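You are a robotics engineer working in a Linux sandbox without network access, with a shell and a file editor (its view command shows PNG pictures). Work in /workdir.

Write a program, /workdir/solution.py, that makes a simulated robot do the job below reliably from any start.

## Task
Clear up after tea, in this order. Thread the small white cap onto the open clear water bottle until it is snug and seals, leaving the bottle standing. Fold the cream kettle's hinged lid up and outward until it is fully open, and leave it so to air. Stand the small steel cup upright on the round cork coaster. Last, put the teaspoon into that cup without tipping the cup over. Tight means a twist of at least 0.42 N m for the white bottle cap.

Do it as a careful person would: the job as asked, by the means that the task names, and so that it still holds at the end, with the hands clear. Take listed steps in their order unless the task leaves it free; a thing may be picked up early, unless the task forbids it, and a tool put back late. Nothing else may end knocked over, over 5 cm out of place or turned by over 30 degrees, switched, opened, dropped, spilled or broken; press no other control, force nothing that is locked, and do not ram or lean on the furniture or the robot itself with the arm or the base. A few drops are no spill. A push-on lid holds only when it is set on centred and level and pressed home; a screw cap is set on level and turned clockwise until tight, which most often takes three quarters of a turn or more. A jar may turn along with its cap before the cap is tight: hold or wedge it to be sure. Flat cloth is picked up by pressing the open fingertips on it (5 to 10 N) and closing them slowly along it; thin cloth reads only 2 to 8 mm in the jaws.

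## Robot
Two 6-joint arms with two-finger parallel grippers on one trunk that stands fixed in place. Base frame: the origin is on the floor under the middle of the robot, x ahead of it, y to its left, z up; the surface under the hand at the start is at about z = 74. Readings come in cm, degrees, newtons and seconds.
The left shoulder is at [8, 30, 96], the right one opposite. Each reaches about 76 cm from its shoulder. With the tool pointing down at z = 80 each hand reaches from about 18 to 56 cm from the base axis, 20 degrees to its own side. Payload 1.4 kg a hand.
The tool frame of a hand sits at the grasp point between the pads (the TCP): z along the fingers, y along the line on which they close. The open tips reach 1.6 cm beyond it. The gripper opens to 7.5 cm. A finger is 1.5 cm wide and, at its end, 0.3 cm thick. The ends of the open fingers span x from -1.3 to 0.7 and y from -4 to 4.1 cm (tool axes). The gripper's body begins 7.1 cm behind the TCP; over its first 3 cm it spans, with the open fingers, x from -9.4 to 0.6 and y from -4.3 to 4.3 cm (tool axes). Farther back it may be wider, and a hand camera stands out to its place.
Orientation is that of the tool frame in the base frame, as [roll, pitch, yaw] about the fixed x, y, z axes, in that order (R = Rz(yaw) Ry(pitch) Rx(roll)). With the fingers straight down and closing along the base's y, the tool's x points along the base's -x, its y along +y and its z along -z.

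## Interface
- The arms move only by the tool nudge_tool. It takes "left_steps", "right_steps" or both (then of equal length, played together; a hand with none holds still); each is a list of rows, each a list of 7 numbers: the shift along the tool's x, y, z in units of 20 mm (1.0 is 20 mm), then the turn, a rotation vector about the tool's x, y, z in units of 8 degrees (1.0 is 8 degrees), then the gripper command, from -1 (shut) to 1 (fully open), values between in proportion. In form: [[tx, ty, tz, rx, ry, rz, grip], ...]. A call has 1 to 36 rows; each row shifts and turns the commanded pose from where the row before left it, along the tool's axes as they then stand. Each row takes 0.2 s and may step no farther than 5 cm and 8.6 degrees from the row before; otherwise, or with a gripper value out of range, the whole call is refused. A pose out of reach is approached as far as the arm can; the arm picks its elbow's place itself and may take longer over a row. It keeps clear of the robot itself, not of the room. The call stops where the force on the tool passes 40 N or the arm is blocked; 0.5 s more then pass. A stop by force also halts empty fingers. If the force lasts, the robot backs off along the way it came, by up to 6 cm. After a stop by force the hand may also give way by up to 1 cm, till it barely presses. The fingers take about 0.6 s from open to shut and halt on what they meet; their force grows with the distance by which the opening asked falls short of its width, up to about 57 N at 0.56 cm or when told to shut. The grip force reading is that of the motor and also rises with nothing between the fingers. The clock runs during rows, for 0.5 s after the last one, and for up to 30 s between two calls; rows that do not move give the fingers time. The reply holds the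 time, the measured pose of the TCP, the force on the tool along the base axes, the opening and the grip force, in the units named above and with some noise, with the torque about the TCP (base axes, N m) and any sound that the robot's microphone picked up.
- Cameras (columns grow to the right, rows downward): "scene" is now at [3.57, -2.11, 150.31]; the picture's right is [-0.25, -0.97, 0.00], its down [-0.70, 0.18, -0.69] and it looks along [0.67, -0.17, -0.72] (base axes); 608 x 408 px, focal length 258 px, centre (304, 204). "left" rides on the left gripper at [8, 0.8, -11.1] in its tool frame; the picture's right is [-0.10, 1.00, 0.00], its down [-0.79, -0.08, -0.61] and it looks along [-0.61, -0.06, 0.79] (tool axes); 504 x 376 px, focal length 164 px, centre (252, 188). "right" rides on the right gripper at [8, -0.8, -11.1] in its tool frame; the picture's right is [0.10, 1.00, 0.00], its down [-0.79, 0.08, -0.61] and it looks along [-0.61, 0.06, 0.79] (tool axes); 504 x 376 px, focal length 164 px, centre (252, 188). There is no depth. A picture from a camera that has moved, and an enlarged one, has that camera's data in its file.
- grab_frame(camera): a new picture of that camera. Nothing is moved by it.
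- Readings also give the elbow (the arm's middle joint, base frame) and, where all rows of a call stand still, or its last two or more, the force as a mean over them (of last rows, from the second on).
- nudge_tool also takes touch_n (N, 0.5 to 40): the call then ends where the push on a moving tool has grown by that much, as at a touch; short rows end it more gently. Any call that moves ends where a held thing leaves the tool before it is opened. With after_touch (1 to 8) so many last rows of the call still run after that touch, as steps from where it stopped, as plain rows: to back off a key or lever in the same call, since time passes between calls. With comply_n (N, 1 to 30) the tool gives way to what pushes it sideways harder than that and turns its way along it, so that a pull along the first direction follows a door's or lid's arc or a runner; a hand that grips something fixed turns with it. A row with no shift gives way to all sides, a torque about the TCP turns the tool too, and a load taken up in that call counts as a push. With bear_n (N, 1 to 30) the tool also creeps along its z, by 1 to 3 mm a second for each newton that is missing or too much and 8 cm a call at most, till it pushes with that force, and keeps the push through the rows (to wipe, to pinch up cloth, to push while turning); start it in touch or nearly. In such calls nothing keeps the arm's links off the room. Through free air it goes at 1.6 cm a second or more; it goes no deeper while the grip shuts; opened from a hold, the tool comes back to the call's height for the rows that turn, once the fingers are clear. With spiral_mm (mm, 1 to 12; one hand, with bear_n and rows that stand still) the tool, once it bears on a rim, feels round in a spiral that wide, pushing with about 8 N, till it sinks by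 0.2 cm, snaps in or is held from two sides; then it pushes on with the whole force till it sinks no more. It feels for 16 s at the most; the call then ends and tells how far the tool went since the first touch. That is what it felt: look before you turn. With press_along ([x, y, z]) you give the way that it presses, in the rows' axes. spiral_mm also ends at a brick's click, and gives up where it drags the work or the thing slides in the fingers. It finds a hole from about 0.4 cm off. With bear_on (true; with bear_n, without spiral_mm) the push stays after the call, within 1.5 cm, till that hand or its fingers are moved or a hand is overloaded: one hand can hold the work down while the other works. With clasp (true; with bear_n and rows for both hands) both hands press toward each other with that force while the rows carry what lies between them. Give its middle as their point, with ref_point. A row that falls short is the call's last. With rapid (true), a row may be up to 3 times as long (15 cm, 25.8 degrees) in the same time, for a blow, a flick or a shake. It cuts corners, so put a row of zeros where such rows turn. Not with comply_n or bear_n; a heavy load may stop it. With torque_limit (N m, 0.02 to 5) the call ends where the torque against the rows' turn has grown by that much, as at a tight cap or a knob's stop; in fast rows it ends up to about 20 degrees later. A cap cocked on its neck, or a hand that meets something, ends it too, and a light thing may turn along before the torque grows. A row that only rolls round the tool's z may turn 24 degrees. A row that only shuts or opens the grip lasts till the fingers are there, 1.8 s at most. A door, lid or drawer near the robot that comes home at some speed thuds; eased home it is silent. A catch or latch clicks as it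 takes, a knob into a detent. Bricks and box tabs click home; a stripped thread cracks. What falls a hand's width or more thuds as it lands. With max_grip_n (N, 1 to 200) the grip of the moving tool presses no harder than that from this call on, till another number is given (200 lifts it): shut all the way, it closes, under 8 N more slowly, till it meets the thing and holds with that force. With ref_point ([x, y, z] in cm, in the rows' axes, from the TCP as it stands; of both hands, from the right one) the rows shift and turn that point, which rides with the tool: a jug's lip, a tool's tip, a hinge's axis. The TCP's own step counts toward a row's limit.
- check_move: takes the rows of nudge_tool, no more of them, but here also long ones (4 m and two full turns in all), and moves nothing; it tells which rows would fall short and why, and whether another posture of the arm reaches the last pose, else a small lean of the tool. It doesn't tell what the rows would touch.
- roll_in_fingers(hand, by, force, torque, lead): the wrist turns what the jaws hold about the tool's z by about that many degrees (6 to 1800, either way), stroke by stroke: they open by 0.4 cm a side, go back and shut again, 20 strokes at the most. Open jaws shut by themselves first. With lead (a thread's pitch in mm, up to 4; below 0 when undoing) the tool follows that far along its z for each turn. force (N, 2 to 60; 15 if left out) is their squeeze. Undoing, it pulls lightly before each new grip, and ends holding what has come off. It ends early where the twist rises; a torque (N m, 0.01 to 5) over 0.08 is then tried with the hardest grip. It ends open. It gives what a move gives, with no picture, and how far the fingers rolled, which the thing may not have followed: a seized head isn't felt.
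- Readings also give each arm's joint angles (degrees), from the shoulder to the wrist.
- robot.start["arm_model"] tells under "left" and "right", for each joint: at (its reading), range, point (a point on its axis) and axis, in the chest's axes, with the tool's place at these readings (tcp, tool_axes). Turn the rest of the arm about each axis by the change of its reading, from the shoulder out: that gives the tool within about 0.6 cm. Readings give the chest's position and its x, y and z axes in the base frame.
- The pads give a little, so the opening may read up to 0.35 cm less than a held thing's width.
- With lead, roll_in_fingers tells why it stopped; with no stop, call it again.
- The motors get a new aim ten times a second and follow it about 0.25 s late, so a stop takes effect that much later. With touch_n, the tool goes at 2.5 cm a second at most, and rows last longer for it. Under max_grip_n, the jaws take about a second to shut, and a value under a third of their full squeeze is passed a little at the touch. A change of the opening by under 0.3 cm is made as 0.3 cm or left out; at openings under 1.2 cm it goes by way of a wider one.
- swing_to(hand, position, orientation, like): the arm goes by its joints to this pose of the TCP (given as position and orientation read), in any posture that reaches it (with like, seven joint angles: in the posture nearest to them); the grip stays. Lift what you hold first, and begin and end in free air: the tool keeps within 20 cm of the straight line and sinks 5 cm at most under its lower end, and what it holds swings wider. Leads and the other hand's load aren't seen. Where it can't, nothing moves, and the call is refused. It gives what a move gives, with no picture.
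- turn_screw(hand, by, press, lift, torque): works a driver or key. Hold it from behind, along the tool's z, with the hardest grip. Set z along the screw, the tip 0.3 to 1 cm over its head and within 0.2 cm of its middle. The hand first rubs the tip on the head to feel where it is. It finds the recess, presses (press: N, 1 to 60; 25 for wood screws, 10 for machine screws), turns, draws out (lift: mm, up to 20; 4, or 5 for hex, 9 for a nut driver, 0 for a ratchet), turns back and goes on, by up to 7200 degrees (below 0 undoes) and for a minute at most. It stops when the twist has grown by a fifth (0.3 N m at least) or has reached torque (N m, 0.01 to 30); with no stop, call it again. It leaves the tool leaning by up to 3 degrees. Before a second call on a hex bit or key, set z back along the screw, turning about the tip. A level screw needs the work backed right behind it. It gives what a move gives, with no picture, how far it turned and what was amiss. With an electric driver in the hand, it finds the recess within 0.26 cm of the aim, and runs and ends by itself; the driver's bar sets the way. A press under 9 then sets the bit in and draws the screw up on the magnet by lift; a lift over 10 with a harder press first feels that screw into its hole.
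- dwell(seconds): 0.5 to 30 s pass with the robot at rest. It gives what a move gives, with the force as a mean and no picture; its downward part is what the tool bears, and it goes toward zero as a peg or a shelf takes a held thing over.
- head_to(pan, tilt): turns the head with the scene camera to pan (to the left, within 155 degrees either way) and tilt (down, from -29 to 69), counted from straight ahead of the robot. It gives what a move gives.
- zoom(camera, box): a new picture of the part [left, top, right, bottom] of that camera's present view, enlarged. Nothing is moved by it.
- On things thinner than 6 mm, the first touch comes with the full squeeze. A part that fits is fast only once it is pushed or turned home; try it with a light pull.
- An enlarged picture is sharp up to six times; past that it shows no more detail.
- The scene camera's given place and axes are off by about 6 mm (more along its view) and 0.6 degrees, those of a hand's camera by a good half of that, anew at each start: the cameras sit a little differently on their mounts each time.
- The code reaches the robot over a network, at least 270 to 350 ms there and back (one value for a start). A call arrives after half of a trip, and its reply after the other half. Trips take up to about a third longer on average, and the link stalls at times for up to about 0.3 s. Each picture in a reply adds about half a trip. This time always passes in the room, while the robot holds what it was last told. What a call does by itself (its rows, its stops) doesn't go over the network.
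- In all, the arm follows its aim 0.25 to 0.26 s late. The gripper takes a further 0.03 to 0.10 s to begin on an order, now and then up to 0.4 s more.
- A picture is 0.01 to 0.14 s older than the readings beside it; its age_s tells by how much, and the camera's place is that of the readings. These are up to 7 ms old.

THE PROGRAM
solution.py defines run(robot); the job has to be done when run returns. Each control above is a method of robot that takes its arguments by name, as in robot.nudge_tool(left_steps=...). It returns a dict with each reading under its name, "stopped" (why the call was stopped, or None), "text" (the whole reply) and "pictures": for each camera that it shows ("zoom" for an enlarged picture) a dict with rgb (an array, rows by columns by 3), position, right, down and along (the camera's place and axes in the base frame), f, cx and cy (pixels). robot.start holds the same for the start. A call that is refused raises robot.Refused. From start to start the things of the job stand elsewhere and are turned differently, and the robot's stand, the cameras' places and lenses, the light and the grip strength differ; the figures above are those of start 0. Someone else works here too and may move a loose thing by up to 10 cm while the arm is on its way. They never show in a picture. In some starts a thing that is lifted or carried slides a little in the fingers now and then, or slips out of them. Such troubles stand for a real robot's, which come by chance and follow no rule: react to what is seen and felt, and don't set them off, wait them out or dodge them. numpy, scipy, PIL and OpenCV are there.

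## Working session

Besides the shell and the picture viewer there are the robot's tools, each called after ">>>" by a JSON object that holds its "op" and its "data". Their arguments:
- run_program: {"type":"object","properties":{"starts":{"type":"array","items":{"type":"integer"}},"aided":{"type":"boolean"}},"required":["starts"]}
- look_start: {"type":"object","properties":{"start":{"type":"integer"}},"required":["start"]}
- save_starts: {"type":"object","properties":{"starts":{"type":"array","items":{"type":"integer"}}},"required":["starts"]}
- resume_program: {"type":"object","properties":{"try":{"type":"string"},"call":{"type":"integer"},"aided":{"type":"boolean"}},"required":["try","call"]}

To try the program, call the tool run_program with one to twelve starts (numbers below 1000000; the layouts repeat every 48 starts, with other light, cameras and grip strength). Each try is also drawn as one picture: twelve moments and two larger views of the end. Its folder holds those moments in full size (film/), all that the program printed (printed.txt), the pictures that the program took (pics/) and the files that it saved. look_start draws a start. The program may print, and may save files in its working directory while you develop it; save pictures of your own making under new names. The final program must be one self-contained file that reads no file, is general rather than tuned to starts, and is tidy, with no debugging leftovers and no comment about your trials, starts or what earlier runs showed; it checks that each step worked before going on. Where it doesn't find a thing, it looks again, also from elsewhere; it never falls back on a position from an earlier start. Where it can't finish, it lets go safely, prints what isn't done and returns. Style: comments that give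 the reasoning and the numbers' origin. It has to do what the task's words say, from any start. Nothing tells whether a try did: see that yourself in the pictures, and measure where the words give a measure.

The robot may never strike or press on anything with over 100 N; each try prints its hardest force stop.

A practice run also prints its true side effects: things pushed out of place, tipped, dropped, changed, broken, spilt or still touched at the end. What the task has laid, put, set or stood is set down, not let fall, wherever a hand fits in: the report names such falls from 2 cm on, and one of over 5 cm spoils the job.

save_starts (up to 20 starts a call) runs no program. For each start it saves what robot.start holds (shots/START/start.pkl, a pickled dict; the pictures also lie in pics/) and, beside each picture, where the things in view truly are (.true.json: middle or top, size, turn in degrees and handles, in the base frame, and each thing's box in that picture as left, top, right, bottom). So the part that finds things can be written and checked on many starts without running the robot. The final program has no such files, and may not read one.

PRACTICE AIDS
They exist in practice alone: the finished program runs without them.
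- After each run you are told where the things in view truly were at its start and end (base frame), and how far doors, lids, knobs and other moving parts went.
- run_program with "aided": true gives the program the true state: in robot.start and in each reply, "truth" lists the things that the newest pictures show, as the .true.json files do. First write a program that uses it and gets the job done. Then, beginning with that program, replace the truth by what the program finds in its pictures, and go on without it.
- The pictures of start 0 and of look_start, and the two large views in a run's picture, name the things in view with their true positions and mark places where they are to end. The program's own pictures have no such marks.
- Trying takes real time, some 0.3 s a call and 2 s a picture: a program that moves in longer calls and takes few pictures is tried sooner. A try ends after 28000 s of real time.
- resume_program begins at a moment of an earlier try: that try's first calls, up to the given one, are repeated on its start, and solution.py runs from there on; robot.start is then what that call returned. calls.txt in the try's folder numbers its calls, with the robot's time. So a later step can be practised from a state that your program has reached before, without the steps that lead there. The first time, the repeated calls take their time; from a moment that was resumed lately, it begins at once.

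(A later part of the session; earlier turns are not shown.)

```bash
cd /workdir; cat dev/src/50_hand.py dev/src/60_rig.py
```

```text
# ---------------------------------------------------------------------------- one arm

class Setback(Exception):
    """An attempt didn't work; the step looks again and starts over."""


# What parts an arm from its readings: six joint offsets, the shift and tilt of its base, the wrist's
# sag at a level hand, and the shift and turn of its camera. The spreads follow the robot's data.
ERROR_USUAL = np.r_[np.zeros(11), 0.5, np.zeros(6)]
ERROR_SPREAD = np.array([1, 1, 1, 3, 3, 3, 0.8, 0.8, 0.2, 0.8, 0.8, 0.15, 0.3, 0.3, 0.3, 0.35, 0.35, 0.35])
# Measured on the joints: the lag (degrees) at which each begins to move, and its stiffness (N m a degree).
FRICTION = np.array([0.2, 0.6, 0.42, 0.38, 0.27, 0.27])
STIFFNESS = np.array([1.4, 1.4, 1.4, 0.18, 0.18, 0.18])


class Arm:
    """Moves one arm in true coordinates, that is, with its calibrated errors taken out."""

    def __init__(self, rig, hand):
        self.rig, self.hand = rig, hand
        self.errors = ERROR_USUAL.copy()
        self.mount = self.read.inverse() @ View(rig.readings["pictures"][hand]).given
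        self.sightings = []  # joint angles, view, pixels and table points of each registered picture
        self.command, self.grip = self.read, 1.0
        self.engaged = False  # the fingers are on or round something
        self.load = None  # balls (tool axes) of what the hand carries
        self.taken_at = None  # the pose in which it picked that up

    @property
    def read(self):
        angles = self.rig.readings[self.hand + "_orientation"]
        return Pose(self.rig.readings[self.hand + "_position"],
                    Rotation.from_euler("xyz", angles, degrees=True).as_matrix())

    @property
    def q(self):
        return inverse(self.hand, self.read)

    @property
    def pose(self):
        return self.true_pose(self.q)

    @property
    def gap(self):
        return self.rig.readings[self.hand + "_finger_gap"]

    @property
    def force(self):
        return np.array(self.rig.readings[self.hand + "_force"])

    def base(self, errors):
        R = turned([errors[9], errors[10], 0])
        return Pose(ARM_BASE[self.hand] + errors[6:9] - R @ ARM_BASE[self.hand], R)

    @staticmethod
    def offsets(q, errors):
        sag = errors[11] * np.sin(np.radians(q[..., 1:4].sum(-1, keepdims=True)))
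        return errors[:6] + sag * np.eye(6)[3]

    def true_pose(self, q, errors=None):
        errors = self.errors if errors is None else errors
        return self.base(errors) @ forward(self.hand, q + self.offsets(q, errors))

    def camera(self, q, errors=None):
        errors = self.errors if errors is None else errors
        return self.true_pose(q, errors) @ self.mount.corrected(errors[12:])

    def joints(self, pose):
        """The joint readings at which the tool truly has this pose."""
        q = inverse(self.hand, self.base(self.errors).inverse() @ pose)
        return q - self.offsets(q, self.errors)

    def slack(self, q):
        """Room to the ends of the joints' ranges, for the motors and for the links alike."""
        return np.minimum(slack(q), slack(q + self.offsets(q, self.errors)))

    def balls(self, q=None, gap=None, load=None):
        q = self.q if q is None else q
        middles, radii = arm_balls(self.hand, q + self.offsets(q, self.errors), self.gap if gap is None else gap,
                                   self.load if load is None else load)
        return self.base(self.errors).at(middles), radii

    def room(self, q, gap=None, load=None, but=(), touch=(), other_arm=None):
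        """Clearance of the arm at joint angles q from the table, the other arm and the known things.

        Things named in `but` don't count; those in `touch`, and the "table", don't count for the fingers.
        """
        middles, radii = self.balls(q, gap, load)
        is_finger = np.arange(len(radii)) < FINGER_COUNT
        gaps = {name: gap_to_posts(middles, thing.posts()) for name, thing in self.rig.things.items() if name not in but}
        gaps["table"] = middles[..., 2] - TABLE
        gaps["arm"] = gap_to_balls(middles, *(other_arm or self.rig.arms[OTHER[self.hand]].balls()))
        return np.min([gap - radii + 3.0 * is_finger * (name in touch) for name, gap in gaps.items()], 0).min(-1)

    def margin(self, poses, **how):
        """How safe true poses are, in cm of room; past 2 degrees left in a joint, 2 more count as 1 cm."""
        q = self.joints(poses)
        return np.minimum(self.room(q, **how), self.slack(q) / 2 - 1)

    def follow(self, way, push=None, **options):
        """Takes the joints through the readings `way`, a row each; returns why it was stopped, or None.

        Each joint's command runs ahead of it by its friction, and by what it takes to `push`.
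        """
        last, commands = self.q, []
        lead = np.clip(inverse(self.hand, self.command) - last, -FRICTION, FRICTION)
        for q in way:
            lead, last = np.clip(lead + 8 * (q - last), -FRICTION, FRICTION), q
            commands.append(forward(self.hand, q + lead + (0 if push is None else self.give(q, push))))
        return self.send(commands, **options)

    def send(self, commands, **options):
        """Plays commanded poses as rows; returns why it was stopped, or None."""
        longer = 3 if options.get("rapid") else 1
        path = between_poses([self.command] + commands, 4.7 * longer, 8.2 * longer)
        for first in range(0, len(path) - 1, 36):
            part = path[first:first + 37]
            rows = [[*(a.R.T @ (b.p - a.p) / 2).tolist(), *(turn_of(a.R.T @ b.R) / 8).tolist(), self.grip]
                    for a, b in zip(part, part[1:])]
            stopped = self.rig.call("nudge_tool", **{self.hand + "_steps": rows}, **options)["stopped"]
            self.command = part[-1]
            if stopped:  # both arms are then held where they are; after a touch, this one stays on its path
                for arm in self.rig.arms.values():
                    arm.command = arm.read
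                nearest = min(between_poses(part, 0.1, 0.5), key=self.read.distance)
                if "the measured one" not in stopped and self.read.distance(nearest) < 0.9:
                    self.command = nearest
                return stopped
        return None

    def give(self, q, push):
        """How far the joints give under a force (N) and a torque (N m) of the tool, in base axes."""
        here = forward(self.hand, q)
        slopes = np.array([here.error_to(forward(self.hand, q + 0.1 * step)) * 10 for step in np.eye(6)])
        return slopes @ (np.asarray(push) * np.repeat([np.degrees(0.01), 1], 3)) / STIFFNESS

    def pushing(self, q, force):
        """The command that makes the tool, held at joint angles q, push with this force."""
        return forward(self.hand, q + self.give(q, np.r_[force, 0, 0, 0]))

    def slide(self, *poses, step=1.5, turn=5.0, **options):
        """Straight through true poses, by at most `step` cm and `turn` degrees in 0.2 s."""
        return self.follow([self.joints(pose) for pose in between_poses([self.pose, *poses], step, turn)[1:]], **options)

    def glide(self, way, **options):
        """Follows a way through free air. There, how the joints lag shows where the command truly lies."""
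        before = way[-2] if len(way) > 1 else self.q
        if self.follow(way, **options):
            raise Setback(f"the {self.hand} hand met something")
        lead = inverse(self.hand, self.command) - self.q
        moving = (np.abs(way[-1] - before) > 0.3) & (np.abs(self.q - before) > 0.15)
        lead = np.where(moving, (lead + FRICTION * np.sign(way[-1] - before)) / 2, lead)
        self.command = forward(self.hand, self.q + np.clip(lead, -FRICTION - 0.2, FRICTION + 0.2))

    def reach(self, pose, within=0.12, step=1.5, **options):
        """Straight through free air to a true pose. The motors scatter by about 1 mm, so it may take tries."""
        for _ in range(6):
            self.glide([self.joints(on) for on in between_poses([self.pose, pose], step, 5.0)[1:]], **options)
            if self.pose.distance(pose) < within:
                break
            options = {}

    def jaws(self, gap, squeeze=None):
        """Sets the opening; with `squeeze` (N) the jaws shut and hold with that force."""
        self.grip = float(np.clip(2 * gap / OPEN - 1, -1, 1))
        options = {} if squeeze is None else {"max_grip_n": squeeze}
        self.rig.call("nudge_tool", **{self.hand + "_steps": [[0.0] * 6 + [self.grip]]}, **options)

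    def withdraw(self, gap=None):
        """Opens to `gap`, if it is given, and backs off along the fingers till they are clear."""
        if gap is not None:
            self.slide(self.pose)  # takes the strain out of the joints, which would else fling the thing
            self.jaws(gap)
        self.engaged, self.load = False, None
        self.slide(self.pose.shifted(-7 * self.pose.R[:, 2]), step=1.0)

    def route(self, goal):
        """Joint angles along a clear way to the joint angles `goal`, or None.

        The way is the shortest through a cloud of random postures, whose links are checked only
        as they are needed. It keeps 2.5 cm clear, less near an end that has less.
        """
        ends = np.array([self.q, goal])
        end_room, end_points = self.room(ends), self.true_pose(ends).p

        def clear(q):
            away = np.linalg.norm(self.true_pose(q).p[:, None] - end_points, axis=-1)
            return self.room(q) >= np.minimum(2.5, (end_room - 0.25 + 0.15 * away).min(-1))

        def between(a, b):
            return np.linspace(a, b, int(np.abs(b - a).max() / 2.5) + 2)

        if clear(between(*ends)).all():
            return between(*ends)
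        rng = np.random.default_rng(0)
        for spread, count in ((1.0, 300), (2.0, 900)):
            share = np.clip(rng.uniform(-0.3, 1.3, (count, 1)), 0, 1)
            cloud = ends[0] + share * (ends[1] - ends[0])
            cloud += spread * rng.normal(size=(count, 6)) * rng.uniform(0.2, 1, (count, 1)) * [12, 16, 16, 16, 10, 15]
            tips = self.true_pose(cloud).p
            # Over the part of the table whose things are known, and not toward the robot's own trunk.
            fit = (self.slack(cloud) > 2) & (tips[:, 0] > 20) & (np.abs(tips[:, 1]) < 45) & clear(cloud)
            nodes = np.vstack([ends, cloud[fit]])
            cost = np.linalg.norm((nodes[:, None] - nodes) * [1, 1, 0.7, 0.5, 0.4, 0.25], axis=-1) ** 1.15
            checked = set()
            for _ in range(400):
                length, before = dijkstra(cost, indices=1, return_predecessors=True)
                if not np.isfinite(length[0]):
                    break
                way = [0]
                while way[-1] != 1:
                    way.append(before[way[-1]])
                legs = list(zip(way, way[1:]))
                blocked = [leg for leg in legs if leg not in checked and not clear(between(*nodes[list(leg)])).all()]
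                if not blocked:
                    return np.vstack([between(*nodes[list(leg)]) for leg in legs])
                checked.update(legs)
                for a, b in blocked:
                    cost[a, b] = cost[b, a] = 0
        return None

    def travel(self, pose, step=3.0):
        """Goes to a pose in free air, round whatever is in the way."""
        way = self.route(self.joints(pose))
        if way is None:
            raise Setback(f"no clear way for the {self.hand} hand")
        path, kept = forward(self.hand, way), [0]
        for k in range(1, len(way) - 1):
            if path[kept[-1]].distance(path[k + 1], per_degree=step / 7) > step:
                kept.append(k)
        self.glide(way[kept[1:] + [len(way) - 1]])
        if self.pose.distance(pose) > 0.4:
            self.reach(pose, within=0.4)

    def park(self):
        """Back and outward, where the arm hides nothing on the table from the head."""
        pose = Pose([27, 38 * SIDE[self.hand], 97], aim(15 * SIDE[self.hand]))
        if self.pose.distance(pose) > 3:
            self.travel(pose)

    def grain_misses(self, errors, ground=None):
        """How far, under these errors, the registered pictures' grain lies from where it belongs."""
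        cameras = self.camera(np.array([seen[0] for seen in self.sightings]), errors)
        misses = []
        for k, (_, view, pixels, points) in enumerate(self.sightings):
            points = points if ground is None else ground(points)
            # The angle is what is measured: 1 mm at 20 cm is about what the model leaves over.
            scale = 0.005 * np.linalg.norm(points - cameras.p[k], axis=1, keepdims=True) + 0.1
            misses.append(((view.hit(pixels, TABLE, cameras[k]) - points)[:, :2] / scale).ravel())
        return misses

    def refit(self):
        """Fits the errors to all registered pictures; the newest, nearest to the work, counts most."""
        def misses(errors):
            *older, newest = self.grain_misses(errors)
            return np.concatenate(older + [2.5 * newest, (errors - ERROR_USUAL) / ERROR_SPREAD])

        self.errors = least_squares(misses, self.errors, x_scale=ERROR_SPREAD, max_nfev=6).x


# ---------------------------------------------------------------------------- the whole robot

class Rig:
    """The robot, its calibration and what it knows of the table."""

    def __init__(self, robot):
        self.robot, self.readings = robot, robot.start
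        self.things = {}
        self.arms = {hand: Arm(self, hand) for hand in SIDE}
        self.head_error = np.zeros(6)
        self.whole = {}  # the newest whole picture of each camera
        self.chart = None

    def call(self, name, **arguments):
        try:
            reply = getattr(self.robot, name)(**arguments)
        except self.robot.Refused as refusal:
            raise Setback(f"the robot refused {name}: {refusal}") from refusal
        if "left_position" in reply:
            self.readings = reply
        return reply

    def picture(self, camera, box=None):
        """A new view with its true pose, and with the arms masked."""
        if box is None:
            view = self.whole[camera] = View(self.call("grab_frame", camera=camera)["pictures"][camera])
        else:
            view = View(self.call("zoom", camera=camera, box=[float(edge) for edge in box])["pictures"]["zoom"])
            view.wood_tint = view.wood_tint if view.wood_seen else self.whole[camera].wood_tint
        if camera == "scene":
            view.pose = view.given.corrected(self.head_error)
        else:
            view.pose = self.arms[camera].camera(self.arms[camera].q)
        for hand, arm in self.arms.items():
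            view.hide_hand(arm.pose, arm.gap)
            if hand != camera:
                view.hide_balls(*arm.balls())
        return view

    def close_up(self, camera, points, margin=1.0):
        """A view enlarged so that it holds the points with `margin` cm to spare."""
        whole = self.whole[camera]
        pose = whole.pose if camera == "scene" else self.arms[camera].camera(self.arms[camera].q)
        points = np.reshape(points, (-1, 3))
        pixels = whole.project(points, pose)
        spare = margin * whole.f / max(((points - pose.p) @ pose.R[:, 2]).min(), 5)
        low, high = pixels.min(0) - spare, pixels.max(0) + spare
        size = whole.size * np.clip(((high - low) / whole.size).max(), 1 / 6, 1)
        corner = np.clip((low + high - size) / 2, 0, whole.size - size)
        return self.picture(camera, [*corner, *(corner + size)])

    def sight(self, arm, rough=False):
        """A whole picture from a free hand, whose grain also refines that arm's calibration."""
        view = self.picture(arm.hand)
        found = register(self.chart, view, rough)
        if found and (rough or np.linalg.norm(view.pose.error_to(found[0])[:3]) < 1.5):
            some = np.linspace(0, len(found[1]) - 1, min(40, len(found[1]) // 2)).astype(int)
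            arm.sightings.append((arm.q, view, found[1][some], found[2][some]))
            arm.refit()
            view.pose = arm.camera(arm.q)
        return view

    def draw_chart(self, views):
        """Merges the grain in the head's views; sharper views count more."""
        layers = [(*grain(view), view.f ** 2) for view in views]
        weight = sum(shown * sharp for _, shown, sharp in layers)
        merged = sum(streaks * shown * sharp for streaks, shown, sharp in layers) / (weight + 1)
        self.chart = merged.astype(np.float32), (weight > 0).astype(np.float32)

    def calibrate(self):
        """Finds the errors of both arms and of the head's camera.

        The table's grain is the target: the head charts it, and the hands look at it from postures
        that work all joints. These lie above the bottle's height and short of the kettle.
        """
        for arm in self.arms.values():
            arm.slide(arm.pose.shifted(9 * UP))
            arm.park()
        self.call("head_to", pan=0, tilt=55)
        self.picture("scene")
        views = [self.close_up("scene", [[18, y, TABLE], [18, y + 45, TABLE], [80, y + 22, TABLE]]) for y in (-45, 0)]
        self.draw_chart(views)
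        for hand, arm in self.arms.items():
            side = SIDE[hand]
            self.sight(arm, rough=True)
            for x, y, z, heading, lean, bank in ((36, 24, 98, 65, 0, 0), (45, 22, 101, -5, 42, 0),
                                                 (43, 2, 100, -35, 22, 0), (30, 4, 98, -60, 5, 20),
                                                 (34, 16, 98, -100, 0, 0), (26, 24, 98, -20, 5, -22)):
                arm.travel(Pose([x, y * side, z], aim(heading * side, lean, bank * side)))
                self.sight(arm, rough=True)
            arm.park()
            if len(arm.sightings) < 3:
                raise Setback(f"the {hand} hand's camera shows too little of the table")
        head, arms = views[0], list(self.arms.values())

        def ground(head_error):
            return lambda points: head.hit(head.project(points), TABLE, head.pose.corrected(head_error))

        def misses(x):
            parts = [x[:6] / 0.6]
            for arm, errors in zip(arms, x[6:].reshape(2, -1)):
                parts += arm.grain_misses(errors, ground(x[:6])) + [(errors - ERROR_USUAL) / ERROR_SPREAD]
            return np.concatenate(parts)

        x = least_squares(misses, np.concatenate([np.zeros(6)] + [arm.errors for arm in arms]), max_nfev=10).x
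        for arm, errors in zip(arms, x[6:].reshape(2, -1)):
            arm.errors = errors
            arm.sightings = [(*seen[:3], ground(x[:6])(seen[3])) for seen in arm.sightings]
        self.head_error = x[:6]
        for view in views + [self.whole["scene"]]:
            view.pose = view.given.corrected(self.head_error)
        self.draw_chart(views)
```

```bash
cd /workdir; cat dev/src/65_find.py dev/src/68_carry.py dev/src/70_bottle.py
```

```text
    def mask_things(self, view, name, place=None):
        """Masks the other things; with a `place`, only those that may stand before it."""
        for other_name, other in self.things.items():
            away = np.linalg.norm((other.p - view.pose.p)[:2])
            before = place is None or (other_name != "coaster" and away < np.linalg.norm((place - view.pose.p)[:2]) + 3)
            if other_name != name and before:
                other.hide(view)

    def look(self, name, camera="scene", guess=None, ways=ON_TABLE):
        """Fits a thing anew in a close-up of the place where it was, or where it is guessed to be."""
        thing = guess or self.things[name]
        view = self.close_up(camera, thing.points(), 2.0)
        self.mask_things(view, name, thing.p)
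        return thing.fitted([view], ways)

    def search(self, name, camera="scene"):
        """Searches all of the table that a camera shows; a thing that is found is noted."""
        if camera == "scene":
            view = self.close_up(camera, [[18, -40, TABLE], [18, 40, TABLE], [80, 0, TABLE + 23]])
        else:
            view = self.sight(self.arms[camera])
        self.mask_things(view, name)
        spots = CHART[::2, ::2].reshape(-1, 3)
        spots = spots[(np.hypot(spots[:, 0], spots[:, 1]) < 82) & (np.abs(spots[:, 1]) < 50)]
        for guess in scan(view, SHAPES[name], spots):
            thing = self.look(name, camera, guess) if guess.fit > 0.3 else guess
            if thing.is_there:
                self.things[name] = thing
                return thing
        return None

    def update(self, name):
        """Has the head look whether a thing is still in its place, and where else. False if it is gone."""
        if name in self.things:
            thing = self.look(name)
            if thing.is_there:
                self.things[name] = thing
            if thing.is_there or thing.shown < 0.4:
                return True
        return self.search(name) is not None

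    def locate(self, name):
        """Where a thing is now. If the head doesn't see it, the arms make way, and then look themselves."""
        if self.update(name):
            return self.things[name]
        self.things.pop(name, None)
        free = [arm for arm in self.arms.values() if not arm.engaged]
        for arm in free:
            arm.park()
        thing = self.search(name)
        for x, y, z, heading, lean in ((45, 32, 101, -10, 42), (48, 8, 103, -25, 42), (32, 15, 100, -40, 15)):
            for arm in free:
                if thing is None:
                    side = SIDE[arm.hand]
                    arm.travel(Pose([x, y * side, z], aim(heading * side, lean)))
                    thing = self.search(name, arm.hand)
                    arm.park()
        if thing is None:
            raise Setback(f"the {name} isn't to be seen")
        return thing

    def survey(self):
        """Brings the places of all known things up to date, as far as the head sees them."""
        for name in list(self.things):
            self.update(name)

    def clear_hands(self):
        """Puts back what a hand carries, lets go of what it holds, and parks both arms."""
        for arm in self.arms.values():
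            if arm.load is not None:
                arm.travel(arm.taken_at.shifted(3 * UP))
                arm.slide(arm.taken_at, step=0.5)
            if arm.engaged:
                arm.withdraw(min(arm.gap + 2, OPEN))
        for arm in self.arms.values():
            arm.park()


# ---------------------------------------------------------------------------- taking and carrying

TIP = np.array([-0.3, 0.0, 1.1])  # the middle of the pads' last centimetre, in tool axes


def best_of(margin, cost, what, least=0.3):
    """The candidate with the best trade of margin (up to 2 cm) against cost."""
    score = np.where(margin > least, np.minimum(margin, 2.0) - cost, -np.inf)
    if not np.isfinite(score.max()):
        raise Setback(f"no safe way to {what}")
    return score.argmax()


def pinch(point, heading, lean, bank=0.0):
    """The pose whose fingers straddle `point` and reach down to its height, no lower."""
    angle = np.radians(lean)
    above = 0.5 * np.cos(angle) + 1.0 * np.abs(np.sin(angle))  # from TIP to the ends' lowest corner
    return placing(TIP, point + np.asarray(above)[..., None] * UP, aim(heading, lean, bank))


def look_again(rig, arm, name, camera):
    """The move (as a pose) that a thing has made since it was last seen. More than a nudge calls for a new plan."""
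    before = rig.things[name]
    if camera != "scene":
        rig.sight(arm)
    now = rig.look(name, camera)
    log("again", name, camera, before.p, now.p, now.fit, now.shown, tr(NAMES[name]))
    if now.shown < 0.4 and not now.is_there:
        return before.pose @ before.pose.inverse()
    if not now.is_there or before.pose.distance(now.pose, per_degree=0.15) > 1.5:
        rig.search(name) or rig.search(name, arm.hand)
        raise Setback(f"the {name} isn't where it was")
    rig.things[name] = now
    return now.pose @ before.pose.inverse()


def take(rig, arm, name, grip, gap, squeeze):
    """Picks a thing up from above, after a last look from close by. Returns its pose in the tool's frame."""
    arm.jaws(gap)
    arm.travel(grip.shifted(6 * UP))
    grip = look_again(rig, arm, name, arm.hand) @ grip
    arm.reach(grip.shifted(2.6 * UP), within=0.2)
    arm.engaged = True
    arm.reach(grip, step=0.6)
    arm.jaws(0, squeeze)
    thing = rig.things.pop(name)
    held = arm.pose.inverse() @ thing.pose
    arm.taken_at = arm.pose
    arm.load = np.array([[*held.at([x, 0, height / 2]), radius] for x, radius, height in thing.shape.posts])
    arm.slide(arm.pose.shifted(3 * UP), step=0.8)
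    return in_hand(rig, arm, name, held)


def in_hand(rig, arm, name, held):
    """Sees whether a thing is still in the fingers, and how it has slid or swung between the pads."""
    tool = arm.pose
    guess = Thing(SHAPES[name], tool @ held)
    x, y, z = tool.R.T
    swing = np.r_[np.radians(np.cross(y, guess.p - tool.at(TIP))), y]
    ways = np.array([0.5 * np.r_[x, 0, 0, 0], 0.15 * np.r_[y, 0, 0, 0], 0.3 * np.r_[z, 0, 0, 0], 5 * swing])
    now = rig.look(name, arm.hand, guess, ways)
    new = tool.inverse() @ now.pose
    log("in hand", name, arm.gap, now.fit, now.shown, held.error_to(new), guess.p, tr(NAMES[name]))
    rig.close_up("scene", guess.points(), 3)
    return held


# ---------------------------------------------------------------------------- step 1: the cap

CAP_LEANS = np.arange(0, 56, 5.0)
CAP_GAP = 5.6  # the jaws' opening when they pass round the cap
CAP_TWIST = 0.62  # N m: the 0.42 that are asked, and 0.2 for the joints' friction in the reading


def plan_sweeps(rig, holder=None):
    """For each of CAP_LEANS, the first and last heading of the left hand's widest sweep round the neck."""
    headings = np.arange(120, -150, -5.0)
    lean, heading = grid(CAP_LEANS, headings)
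    poses = pinch(rig.things["bottle"].p + (BOTTLE_HEIGHT - 1.4) * UP, heading, lean)
    margins = [rig.arms["left"].margin(poses.shifted(up * UP), gap=CAP_GAP, but=["bottle", "cap"], other_arm=holder)
               for up in (0, 3.5)]
    sweeps = np.zeros((len(CAP_LEANS), 2))
    for k, free in enumerate((np.minimum(*margins) > 0.5).reshape(len(CAP_LEANS), -1)):
        runs = np.flatnonzero(np.diff(np.r_[0, free, 0])).reshape(-1, 2)
        if len(runs):
            first, end = runs[np.diff(runs).argmax()]
            spare = max(0, end - first - 25) // 2  # 120 degrees are enough
            sweeps[k] = headings[first + spare], headings[end - 1 - spare]
    return sweeps


def plan_cap_grips(rig, holder=None):
    """Grips on the cap, their margins and costs, and their leans with the sweeps that go with them.

    The lean stays till the cap is on, to keep it level.
    """
    heading, lean = grid(range(-120, 121, 10), CAP_LEANS)
    first, last = np.resize(plan_sweeps(rig, holder), (len(lean), 2)).T
    grips = pinch(rig.things["cap"].p + 0.2 * UP, heading, lean)
    margin = np.minimum(*(rig.arms["left"].margin(grips.shifted(up * UP), gap=6.5, but=["cap"], touch=["table"],
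                                                  other_arm=holder) for up in (0, 6)))
    cost = 0.015 * lean + 100 / np.maximum(first - last, 1) + 0.002 * np.abs(heading)
    return grips, margin * (first - last >= 25), cost, np.column_stack([lean, first, last])


def plan_hold(rig):
    """The right hand's grip on the bottle that leaves the left one the most room.

    The hand lies nearly level: steeper, its body would meet the bottle. Its camera then hangs
    below it, which keeps the grip high, just under the bottle's shoulder.
    """
    arm = rig.arms["right"]
    heading, lean, spare = grid(range(-10, 130, 8), (79, 85, 91), (1.0, 1.8))
    height = 10.7 * np.sin(np.radians(lean)) - 11.9 * np.cos(np.radians(lean)) + spare
    grips = placing([-0.3, 0, 0.7], rig.things["bottle"].p + height[:, None] * UP, aim(heading, lean))
    margin = np.minimum.reduce([arm.margin(grips.shifted(-back * level(heading)), gap=OPEN, but=but)
                                for back, but in ((0, ["bottle"]), (3.5, ["bottle"]), (7, []))])
    cost = np.full(len(margin), np.inf)
    for k in np.flatnonzero(margin > 0.3):
        _, cap_margin, cap_cost, _ = plan_cap_grips(rig, arm.balls(arm.joints(grips[k]), gap=6.7))
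        cost[k] = np.where(cap_margin > 0.3, cap_cost - np.minimum(cap_margin, 2), np.inf).min()
    k = best_of(np.minimum(margin, 1.2), cost, "hold the bottle")
    log("hold", heading[k], lean[k], height[k].round(1), margin[k].round(2), cost[k].round(2))
    return grips[k], level(heading[k])


def hold_bottle(rig):
    """Takes the bottle by its body where it stands, so that it can't turn with the cap."""
    arm = rig.arms["right"]
    grip, ahead = plan_hold(rig)
    arm.jaws(OPEN)
    arm.travel(grip.shifted(-7 * ahead))
    grip = grip.shifted(look_again(rig, arm, "bottle", "scene").at(grip.p) - grip.p)
    arm.engaged = True
    arm.reach(grip.shifted(-3.5 * ahead))
    arm.reach(grip, step=0.6, within=0.2)
    arm.jaws(0, squeeze=40)
    if arm.gap < 6.2:
        raise Setback("the bottle isn't between the fingers")
    now = rig.look("bottle", ways=np.diag([0.5, 0.5, 0, 1.0, 1.0, 0]))
    log("held bottle", rig.things["bottle"].p, now.pose.at([0, 0, BOTTLE_HEIGHT]), now.fit, now.shown, tr("water bottle"))
    rig.things["bottle"] = Thing(BOTTLE, Pose(now.pose.at([0, 0, BOTTLE_HEIGHT]) * [1, 1, 0] + TABLE * UP, np.eye(3)))


def screw_on(rig, held, lean, first, last):
    """Turns the cap clockwise in strokes, with a light push, till it resists. Returns how far it went."""
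    arm, middle = rig.arms["left"], rig.things["bottle"].p.copy()
    total = 0.0

    def sweep(start, end, step):
        return [placing(held.p, middle, aim(heading, lean))
                for heading in np.linspace(start, end, int(abs(end - start) / step) + 2)[1:]]

    while total < 900:
        middle[2] = arm.pose.at(held.p)[2] - 0.1
        stopped = arm.slide(*sweep(first, last, 3), turn=8, push=[0, 0, -3, 0, 0, 0], torque_limit=CAP_TWIST)
        reached = first - wrap(first - bearing(arm.pose.R[:, 1]) + 90)
        total += first - reached
        log("stroke", total, stopped, arm.pose.at(held.p) - rig.things["bottle"].p, arm.gap)
        if stopped:
            return total
        middle[2] = arm.pose.at(held.p)[2]
        arm.slide(arm.pose)
        arm.jaws(CAP_GAP)
        back = sweep(reached, first, 6)
        arm.slide(*back, turn=8)
        arm.reach(back[-1])
        arm.jaws(0, squeeze=45)
    raise Setback("the cap turns without getting tight")


def cap_bottle(rig):
    arm = rig.arms["left"]
    for name in ("bottle", "cap"):
        rig.locate(name)
    hold_bottle(rig)
    rig.locate("cap")
    grips, margin, cost, sweeps = plan_cap_grips(rig)
    k = best_of(margin, cost, "take the cap")
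    lean, first, last = sweeps[k]
    log("cap", sweeps[k], margin[k], cost[k])
    held = take(rig, arm, "cap", grips[k], gap=6.5, squeeze=45)
    mouth = rig.things["bottle"].p + BOTTLE_HEIGHT * UP
    arm.travel(placing(held.p, mouth + 3 * UP, aim(first, lean)))
    held = in_hand(rig, arm, "cap", held)
    rig.close_up("left", np.vstack([NECK + mouth - BOTTLE_HEIGHT * UP, (arm.pose @ held).at(CAP.pieces[0])]), 0.7)
    if arm.gap < 3:
        arm.load = None
        raise Setback("the cap has slipped out")
    arm.reach(placing(held.p, mouth + 0.5 * UP, aim(first, lean)), within=0.1)
    arm.slide(placing(held.p, mouth - 1.5 * UP, aim(first, lean)), step=0.3)
    arm.load = None
    in_hand(rig, arm, "cap", held)
    turn = screw_on(rig, held, lean, first, last)
    in_hand(rig, arm, "cap", held)
    arm.withdraw(6.5)
    rig.arms["right"].withdraw(OPEN)
    rig.clear_hands()
    rig.close_up("scene", rig.things["bottle"].points(), 2)
```

```bash
cd /workdir; cat dev/src/75_kettle.py dev/src/80_cup.py dev/src/85_run.py dev/src/90_debug.py; cat dev/lib.py dev/fake.py dev/pick.py
```

```text
# ---------------------------------------------------------------------------- step 2: the kettle

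LID_OPEN = 82.0
RIM = 19.6  # the height of the spout's rim
LOWER_FACE, TIP_TOP = np.array([0.65, 0, 0.3]), np.array([-0.8, 0, 1.6])  # on the shut fingers, in tool axes


def lid_frame(kettle, angle):
    """The lid's frame, with its origin on the hinge."""
    return kettle.pose @ Pose(HINGE, about(1, angle))


def on_knob(kettle, heading, lean, angle=0.0):
    """The grip on the knob at a lid angle. The knob pivots between the pads, so the hand keeps its lean."""
    lid = lid_frame(kettle, angle)
    return placing([-0.5, 0, 0.3], lid.at(KNOB - HINGE + 0.1 * UP), lid.R @ aim(heading, lean) @ about(1, -angle))


def on_spout(kettle, side, heading, lean):
    """Shut fingers that lie across the rim of the spout's left or right wall, clear of the lid."""
    return kettle.pose @ placing(LOWER_FACE, [-6.9, 1.7 * side, RIM], aim(heading, lean))


def under_lid(kettle, side, heading, lean, depth):
    """Shut fingers that reach in over the rim, `depth` past the lid's front edge."""
    return kettle.pose @ placing(TIP_TOP, [-3.6, 2.6 * side, RIM + 2.3] + depth * level(heading), aim(heading, lean))


def on_underside(kettle, side, heading, lean, angle):
    """Shut fingers whose tips touch the lid's underside at a lid angle."""
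    return placing(TIP_TOP, lid_frame(kettle, angle).at([-7.0, 1.5 * side, -1.05]), kettle.pose.R @ aim(heading, lean))


def plan_lid(rig):
    """The hand that works the lid, and heading and lean for each of the two hands' parts."""
    kettle = rig.things["kettle"]
    arm = min(rig.arms.values(), key=lambda arm: np.linalg.norm(kettle.p - ARM_BASE[arm.hand]))
    helper, side = rig.arms[OTHER[arm.hand]], SIDE[arm.hand]
    far = (np.full((1, 3), 1e3), np.zeros(1))

    def choose(who, poses, gap, cost, other_arms, what, leans=range(58, 92, 4)):
        heading, lean = grid(-SIDE[who.hand] * np.arange(-20, 76, 5.0), leans)
        way = poses(heading, lean)
        margin = np.min([who.margin(pose, gap=gap, touch=["kettle"], other_arm=other)
                         for pose in way for other in other_arms], 0)
        stretch = np.max([ramp(who.joints(pose)[:, 2], ELBOW_STRAIGHT + 35, ELBOW_STRAIGHT) for pose in way], 0)
        k = best_of(margin, cost(heading, lean) + 2 * stretch, what)
        log(what, who.hand, heading[k], lean[k], margin[k].round(2))
        return heading[k], lean[k]

    knob = choose(arm, lambda h, l: [on_knob(kettle, h, l, a) for a in (0, 30)], 5.0,
                  lambda h, l: 0.03 * np.abs(l - 70) + 0.02 * np.abs(h + 25 * side), [far], "take the knob")
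    holding = [arm.balls(arm.joints(on_knob(kettle, *knob, a)), gap=2.3) for a in (0, 28)]
    press = choose(helper, lambda h, l: [on_spout(kettle, -side, h, l)], 0.0,
                   lambda h, l: 0.02 * np.abs(l - 78) + 0.01 * np.abs(h - 45 * side), holding[:1], "press")
    prop = choose(helper, lambda h, l: [under_lid(kettle, -side, h, l, d) for d in (-2, 2)], 0.0,
                  lambda h, l: 0.03 * np.abs(l - 86) + 0.01 * np.abs(h - 40 * side), holding[1:], "prop")
    push = choose(arm, lambda h, l: [under_lid(kettle, side, h, l, 2)] + [on_underside(kettle, side, h, l, a) for a in (50, 90)],
                  0.0, lambda h, l: 0.03 * np.abs(l - 82) + 0.01 * np.abs(h + 25 * side), [far], "push", range(78, 92, 4))
    return arm, helper, knob, press, prop, push


def tug_lid(arm, helper, knob, spout):
    """Frees the lid from its catch, which may take more than the kettle weighs: the helper holds the kettle down.

    The arm is a soft spring out here, and a steady pull would fling it up when the catch gives.
    So it tugs, a little harder each time, and falls back to 3 N. True if the lid came up.
    """
    q, helper_q = arm.joints(knob), helper.joints(spout)
    height, press = arm.pose.p[2], 0.0

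    def press_with(force):
        steps = int(abs(force - press) / 1.5) + 2
        helper.send([helper.pushing(helper_q, -f * UP) for f in np.linspace(press, force, steps)[1:]])
        return force

    for pull in np.arange(6, 33, 2.0):
        press = press_with(0.8 * pull)
        tug = np.r_[np.linspace(3, pull, 5)[1:], np.linspace(pull, 3, 4)[1:]]
        stopped = arm.send([arm.pushing(q, f * UP) for f in tug], rapid=True)
        log("tug", pull, arm.pose.p[2] - height, arm.gap, stopped)
        if stopped or arm.gap < 1.5:
            raise Setback("the knob slipped from the fingers")
        if arm.pose.p[2] > height + 1.5:
            break
    press_with(0.0)
    helper.slide(spout.shifted(0.8 * UP))
    return arm.pose.p[2] > height + 1.5


def open_kettle(rig):
    """One hand lifts the lid by its knob, the other props it, and the first pushes it up from below.

    The hand can't follow the knob all the way: it ends up behind the lid, out of reach.
    """
    kettle = rig.locate("kettle")
    arm, helper, knob, press, prop, push = plan_lid(rig)
    side = SIDE[arm.hand]
    grip = on_knob(kettle, *knob)
    arm.jaws(5.0)
    arm.travel(grip.shifted(UP - 4 * grip.R[:, 2]))
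    look_again(rig, arm, "kettle", "scene")
    rig.picture(arm.hand)
    grip, spout = on_knob(kettle, *knob), on_spout(kettle, -side, *press)
    arm.engaged = True
    arm.reach(grip, step=0.6, within=0.25)
    arm.jaws(0, squeeze=200)
    if not 1.7 < arm.gap < 2.8:
        raise Setback("the knob isn't between the fingers")
    helper.jaws(0)
    helper.travel(spout.shifted(1.5 * UP - 4 * spout.R[:, 2]))
    helper.engaged = True
    helper.reach(spout.shifted(0.6 * UP), step=0.6, within=0.25)
    if not tug_lid(arm, helper, grip, spout):
        raise Setback("the kettle's lid doesn't give")
    arm.slide(*[on_knob(kettle, *knob, angle) for angle in (20, 24, 28)], step=0.6)
    helper.reach(under_lid(kettle, -side, *prop, -2.5), within=0.3)
    helper.slide(under_lid(kettle, -side, *prop, 2), step=0.6)
    arm.withdraw(5.0)
    arm.jaws(0)
    arm.reach(under_lid(kettle, side, *push, -3.5), within=0.3)
    arm.engaged = True
    arm.slide(under_lid(kettle, side, *push, 2), step=0.6)
    helper.withdraw()
    arm.slide(*[on_underside(kettle, side, *push, angle) for angle in np.linspace(40, LID_OPEN + 5, 12)], step=0.6)
    arm.withdraw()
    rig.things["kettle"] = Thing(OPEN_KETTLE, kettle.pose)
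    rig.clear_hands()
    rig.close_up("scene", kettle.pose.at(lathe((8, 0), (7, 31))), 1)


# ---------------------------------------------------------------------------- step 3: the cup

WALL_RADIUS, WALL_FLARE = 3.55, 5.0  # of the cup's wall, 2 cm under its rim


def on_wall(place, heading, lean, side):
    """The grip on the left or right wall of a cup that stands at `place`; the jaws don't span the whole cup."""
    point = place + WALL_RADIUS * np.asarray(side)[..., None] * level(heading + 90) + (CUP_HEIGHT - 2.2) * UP
    return pinch(point, heading, lean, -side * WALL_FLARE)


def plan_cup(rig):
    """The arm and its grip on the cup, and the turn to give the cup on its way to the coaster."""
    cup, goal = rig.things["cup"].p, rig.things["coaster"].p + COASTER_HEIGHT * UP
    heading, lean, side, turn = grid(range(-120, 121, 15), range(0, 46, 5), (-1, 1), range(-90, 91, 15))
    grips, ends = on_wall(cup, heading, lean, side), on_wall(goal, heading + turn, lean, side)
    arms = list(rig.arms.values())
    margin = np.array([np.min([arm.margin(poses.shifted(up * UP), gap=3.0, but=["cup"])
                               for poses in (grips, ends) for up in (0, 6)], 0) for arm in arms])
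    cost = 0.03 * lean + 0.003 * (np.abs(turn) + np.abs(heading))
    which, k = np.unravel_index(best_of(margin, cost, "take the cup"), margin.shape)
    log("cup plan", arms[which].hand, heading[k], lean[k], side[k], turn[k], margin[which, k])
    return arms[which], grips[k], turn[k]


def stand_cup(rig):
    cup, coaster = rig.locate("cup"), rig.locate("coaster")
    arm, grip, turn = plan_cup(rig)
    held = take(rig, arm, "cup", grip, gap=3.0, squeeze=25)
    goal = Pose(coaster.p + COASTER_HEIGHT * UP, about(2, turn) @ cup.pose.R)
    arm.travel((goal @ held.inverse()).shifted(3 * UP))
    held = in_hand(rig, arm, "cup", held)
    rig.look("coaster")
    rig.look("coaster", arm.hand)
    end = goal @ held.inverse()
    arm.reach(end.shifted(1.0 * UP), within=0.15)
    arm.slide(end.shifted(-0.2 * UP), step=0.3)
    in_hand(rig, arm, "cup", held)
    arm.withdraw(3.0)
    rig.things["cup"] = Thing(CUP, goal)
    rig.clear_hands()
    now = rig.look("cup")
    log("cup stands", now.p - goal.p, now.fit, now.shown, tr("steel cup", "coaster"))
    rig.things["cup"] = now


# ---------------------------------------------------------------------------- step 4: the spoon

SPOON_GRIP, SPOON_TIP = np.array([-3.2, 0, 0.1]), np.array([7.0, 0, 1.2])
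SPOON_SLOPE = 44.0  # a little steeper than it comes to rest, from the bottom's corner over the rim


def in_cup(cup, heading):
    """The spoon in the cup, bowl first, half a centimetre short of resting there."""
    return placing(SPOON_TIP, cup.p + 2.2 * level(heading) + 0.8 * UP, about(2, heading) @ about(1, SPOON_SLOPE))


def plan_spoon(rig):
    """The arm and its grip across the spoon's handle, and the heading that the spoon gets in the cup."""
    spoon, cup = rig.things["spoon"], rig.things["cup"]
    about_face, lean, heading = grid((0, 180), range(-40, 46, 5), range(-180, 180, 15))
    on_handle = pinch(SPOON_GRIP, about_face, lean)
    grips, ends = spoon.pose @ on_handle, in_cup(cup, heading) @ on_handle
    arms = list(rig.arms.values())
    margin = np.array([np.min([arm.margin(poses.shifted(up * UP), gap=3.0, but=["spoon"], touch=["table", touched])
                               for poses, touched in ((grips, "coaster"), (ends, "cup")) for up in (0, 6)], 0)
                       for arm in arms])
    cost = np.array([0.03 * np.abs(lean) + 0.003 * np.abs(arm.joints(grips) - arm.joints(ends)).max(-1) for arm in arms])
    which, k = np.unravel_index(best_of(margin, cost, "take the spoon"), margin.shape)
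    log("spoon plan", arms[which].hand, about_face[k], lean[k], heading[k], margin[which, k])
    return arms[which], grips[k], heading[k]


def put_spoon(rig):
    rig.locate("spoon")
    cup = rig.locate("cup")
    arm, grip, heading = plan_spoon(rig)
    held = take(rig, arm, "spoon", grip, gap=3.0, squeeze=25)
    goal = in_cup(cup, heading)
    entry = goal.shifted(-1.5 * level(heading) + 2 * UP)
    arm.travel((entry @ held.inverse()).shifted(5 * UP))
    held = in_hand(rig, arm, "spoon", held)
    rig.look("cup")
    rig.look("cup", arm.hand)
    arm.reach(entry @ held.inverse(), step=0.8, within=0.2)
    arm.slide(goal @ held.inverse(), step=0.3)
    in_hand(rig, arm, "spoon", held)
    arm.withdraw(2.5)
    rig.clear_hands()
    rig.look("spoon", guess=Thing(SPOON, goal))
    log("spoon in", goal.p, tr("teaspoon", "steel cup"))


# ---------------------------------------------------------------------------- the job

STEPS = (("screw the cap onto the bottle", cap_bottle), ("open the kettle's lid", open_kettle),
         ("stand the cup on the coaster", stand_cup), ("put the spoon into the cup", put_spoon))


def attempt(rig, step, tries=4):
    """Does a step. After a setback it looks what has changed, clears the hands and starts the step over."""
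    for tries_left in reversed(range(tries)):
        try:
            return step(rig)
        except Setback as setback:
            print(f"Setback: {setback}.")
            log("SETBACK", setback)
            rig.survey()
            rig.clear_hands()
            if not tries_left:
                raise


def run(robot):
    rig = Rig(robot)
    to_do = list(STEPS)
    try:
        rig.calibrate()
        for name in SHAPES:
            rig.locate(name)
        while to_do:
            log("STEP", to_do[0][0])
            rig.survey()
            attempt(rig, to_do[0][1])
            to_do.pop(0)
    except Setback as setback:
        print(f"Stopped, as {setback}. Not done: {'; '.join(what for what, _ in to_do)}.")

# ---- dev only
import pickle as _pk, time as _time
_LOG = open('log.txt', 'w'); _REC = []; _TRUTH = {}; _STATE = {'n': 0, 'rig': None}
np.set_printoptions(suppress=True, linewidth=170, precision=2)
def log(*a): print(*a, file=_LOG, flush=True)
_call, _picture, _init = Rig.call, Rig.picture, Rig.__init__
def _dinit(self, robot):
    _STATE['rig'] = self
    for t in robot.start.get('truth', []): _TRUTH[t['name']] = t
    _init(self, robot)
def _dcall(self, name, **k):
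    r = _call(self, name, **k); _STATE['n'] += 1
    for t in r.get('truth', []): _TRUTH[t['name']] = t
    if 'left_position' in r:
        for h in ('left', 'right'):
            if h + '_steps' in k or k.get('hand') == h:
                extra = '|'.join(l for l in r['text'].split('\n') if not l.startswith(('left_', 'right_', 'chest', 'head', 'time', 'left joints', 'right joints')))
                P = self.arms[h].pose
                log(f"  #{_STATE['n']} {r['time_s']} {h[0]} n={len(k.get(h + '_steps', []))}", P.p, 'F', r[h + '_force'], 'T', r[h + '_ft_torque'], 'g', r[h + '_finger_gap'], r[h + '_finger_force'], {a: b for a, b in k.items() if not a.endswith('_steps')} or '', extra[:330])
    return r
def _dpicture(self, camera, box=None):
    v = _picture(self, camera, box)
    import sys
    fr = sys._getframe(1); names = []
    while fr and len(names) < 4: names.append(fr.f_code.co_name); fr = fr.f_back
    _REC.append(dict(n=_STATE['n'], cam=camera, view=v, by=names, tag=_STATE.get('tag'), truth=dict(_TRUTH), zoom=box is not None,
                     arms={h: (a.pose.p, a.pose.R, a.gap, a.q) for h, a in self.arms.items()}))
    return v
Rig.call, Rig.picture, Rig.__init__ = _dcall, _dpicture, _dinit
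_fitted=Thing.fitted
def _dfitted(self,views,*a,**k):
    t=_fitted(self,views,*a,**k)
    for v in views:
        for d in _REC[::-1]:
            if d['view'] is v:
                p,n,o,_=t.edges(v,0.25); d['draw']=(v.project(p),v.project((p+n*o[:,None])[o<9])); d['note']=f'{t.fit:.2f} {t.shown:.2f}'; d['thing']=(t.p,t.pose.R); break
    return t
Thing.fitted=_dfitted
def dump():
    out = []
    for d in _REC:
        d = dict(d); v = d.pop('view')
        d.update(f=v.f, centre=v.centre, pose=(v.pose.p, v.pose.R), given=(v.given.p, v.given.R), wood=v.wood_tint, seen=cv2.imencode('.png', np.uint8(v.seen))[1])
        out.append(d)
    rig = _STATE['rig']
    _pk.dump(dict(rec=out, errors={h: a.errors for h, a in rig.arms.items()}, head=rig.head_error, chart=rig.chart and [np.float16(c) for c in rig.chart]), open('rec.pkl', 'wb'))
def tr(*names): return ' '.join(f"{n}:{_TRUTH[n]['centre']} y{_TRUTH[n].get('yaw')} t{_TRUTH[n].get('tilt')}" for n in names if n in _TRUTH)
NAMES={'kettle':'kettle','bottle':'water bottle','coaster':'coaster','cup':'steel cup','spoon':'teaspoon','cap':'white bottle cap'}
_run = run
def run(robot):
    try: _run(robot)
    finally: dump()
"""loads the source parts into one namespace for offline tests"""
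import glob,pickle,sys,time,json
import numpy as np
np.set_printoptions(suppress=True,linewidth=170,precision=2)
exec(compile(''.join(open(_f).read() for _f in sorted(glob.glob('/workdir/dev/src/[0-8]*.py'))),'src','exec'))
def log(*a): pass
def tr(*a): return ""
sys.path.insert(0,'/workdir/dev')
from mont import mont
def readpose(r,h): return Pose(r[h+'_position'],Rotation.from_euler('xyz',r[h+'_orientation'],degrees=True).as_matrix())
from PIL import Image
def load(run):
    d=glob.glob(f'/workdir/runs/{run}*')[0] if not run.startswith('/') else run
    A=pickle.load(open(d+'/rec.pkl','rb')); A['dir']=d
    fs=sorted((f for f in glob.glob(d+'/pics/*.png') if int(f.split('/')[-1].split('_')[0])>0),key=lambda f:int(f.split('/')[-1].split('_')[0]))[-len(A['rec']):]
    for r,f in zip(A['rec'],fs): r['dir']=d; r['file']=f
    return A
def viewof(r):
    f=r['file']; R=r['given'][1]
    v=View(dict(rgb=np.array(Image.open(f).convert('RGB')),f=r['f'],cx=r['centre'][0],cy=r['centre'][1],position=r['given'][0],right=R[:,0],down=R[:,1],along=R[:,2]))
    v.pose=Pose(*r['pose']); v.wood_tint=r['wood']; v.seen=cv2.imdecode(r['seen'],0).astype(np.float32); return v
def draw(view,things,scale=1,reach=0.25):
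    im=cv2.resize(view.rgb,None,fx=scale,fy=scale,interpolation=cv2.INTER_CUBIC).copy()
    for t in things:
        p,n,o,_=t.edges(view,reach)
        for a in view.project(p): cv2.circle(im,tuple(int(v) for v in a*scale),1,(0,255,0),-1)
        for a in view.project((p+n*o[:,None])[o<9]): cv2.circle(im,tuple(int(v) for v in a*scale),1,(0,120,255),-1)
    return im
NAMES={'kettle':'kettle','bottle':'water bottle','coaster':'coaster','cup':'steel cup','spoon':'teaspoon','cap':'white bottle cap'}
def truthxy(T,n):
    t=T[NAMES[n]]; c=np.array(t['centre'][:2])
    if n=='kettle': c=c-3.15*level(t['yaw'])[:2]
    return c,t['yaw']
RUNS=['009_start3']+[f'010_start{k}' for k in (49,55,58,60,63,69,76,83)]
"""a rig without a robot, with the things where they truly are"""
exec(open('/workdir/dev/lib.py').read())
def truth_of(s):
    T={}
    for f in glob.glob(f'/workdir/shots/{s}/pics/*.true.json'):
        J=json.load(open(f)); T.update({t['name']:t for t in (J if isinstance(J,list) else J['things'])})
    return T
def put(rig,hand,pose,gap=7.5):
    rig.readings[hand+'_position']=pose.p; rig.readings[hand+'_orientation']=Rotation.from_matrix(pose.R).as_euler('xyz',degrees=True); rig.readings[hand+'_finger_gap']=gap
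def fake(s):
    class R: start=pickle.load(open(f'/workdir/shots/{s}/start.pkl','rb'))
    rig=Rig(R); T=truth_of(s)
    for n in SHAPES:
        if NAMES[n] in T:
            c,y=truthxy(T,n); rig.things[n]=Thing(SHAPES[n],Pose([*c,TABLE],about(2,y)),1,1)
    for h in SIDE: put(rig,h,Pose([27,38*SIDE[h],97],aim(15*SIDE[h])))
    return rig
"""pick.py 'run:expr' ... : montage of pictures for which expr (on r, by, cam, n) holds"""
exec(open('/workdir/dev/lib.py').read())
ims=[]
for arg in sys.argv[1:]:
    run,expr=arg.split(':',1); A=load(run)
    for r in A['rec']:
        if eval(expr,dict(r=r,by=r['by'],cam=r['cam'],n=r['n'],zoom=r['zoom'])):
            im=np.array(Image.open(r['file']).convert('RGB'))
            im=(im*(0.6+0.4*cv2.imdecode(r['seen'],0))[...,None]).astype(np.uint8)
            if 'draw' in r:
                for x in r['draw'][0]: cv2.circle(im,(int(x[0]),int(x[1])),1,(0,255,0),-1)
                for x in r['draw'][1]: cv2.circle(im,(int(x[0]),int(x[1])),1,(0,120,255),-1)
            im=cv2.resize(im,(456,320),interpolation=cv2.INTER_AREA)
            cv2.putText(im,f"{run[-7:]} {r['n']} {r['cam']} {r.get('note','')}",(3,14),0,0.45,(255,255,0),1); ims.append(im)
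mont(ims[:16],'/workdir/dev/v.png',4,456); print(len(ims))
```

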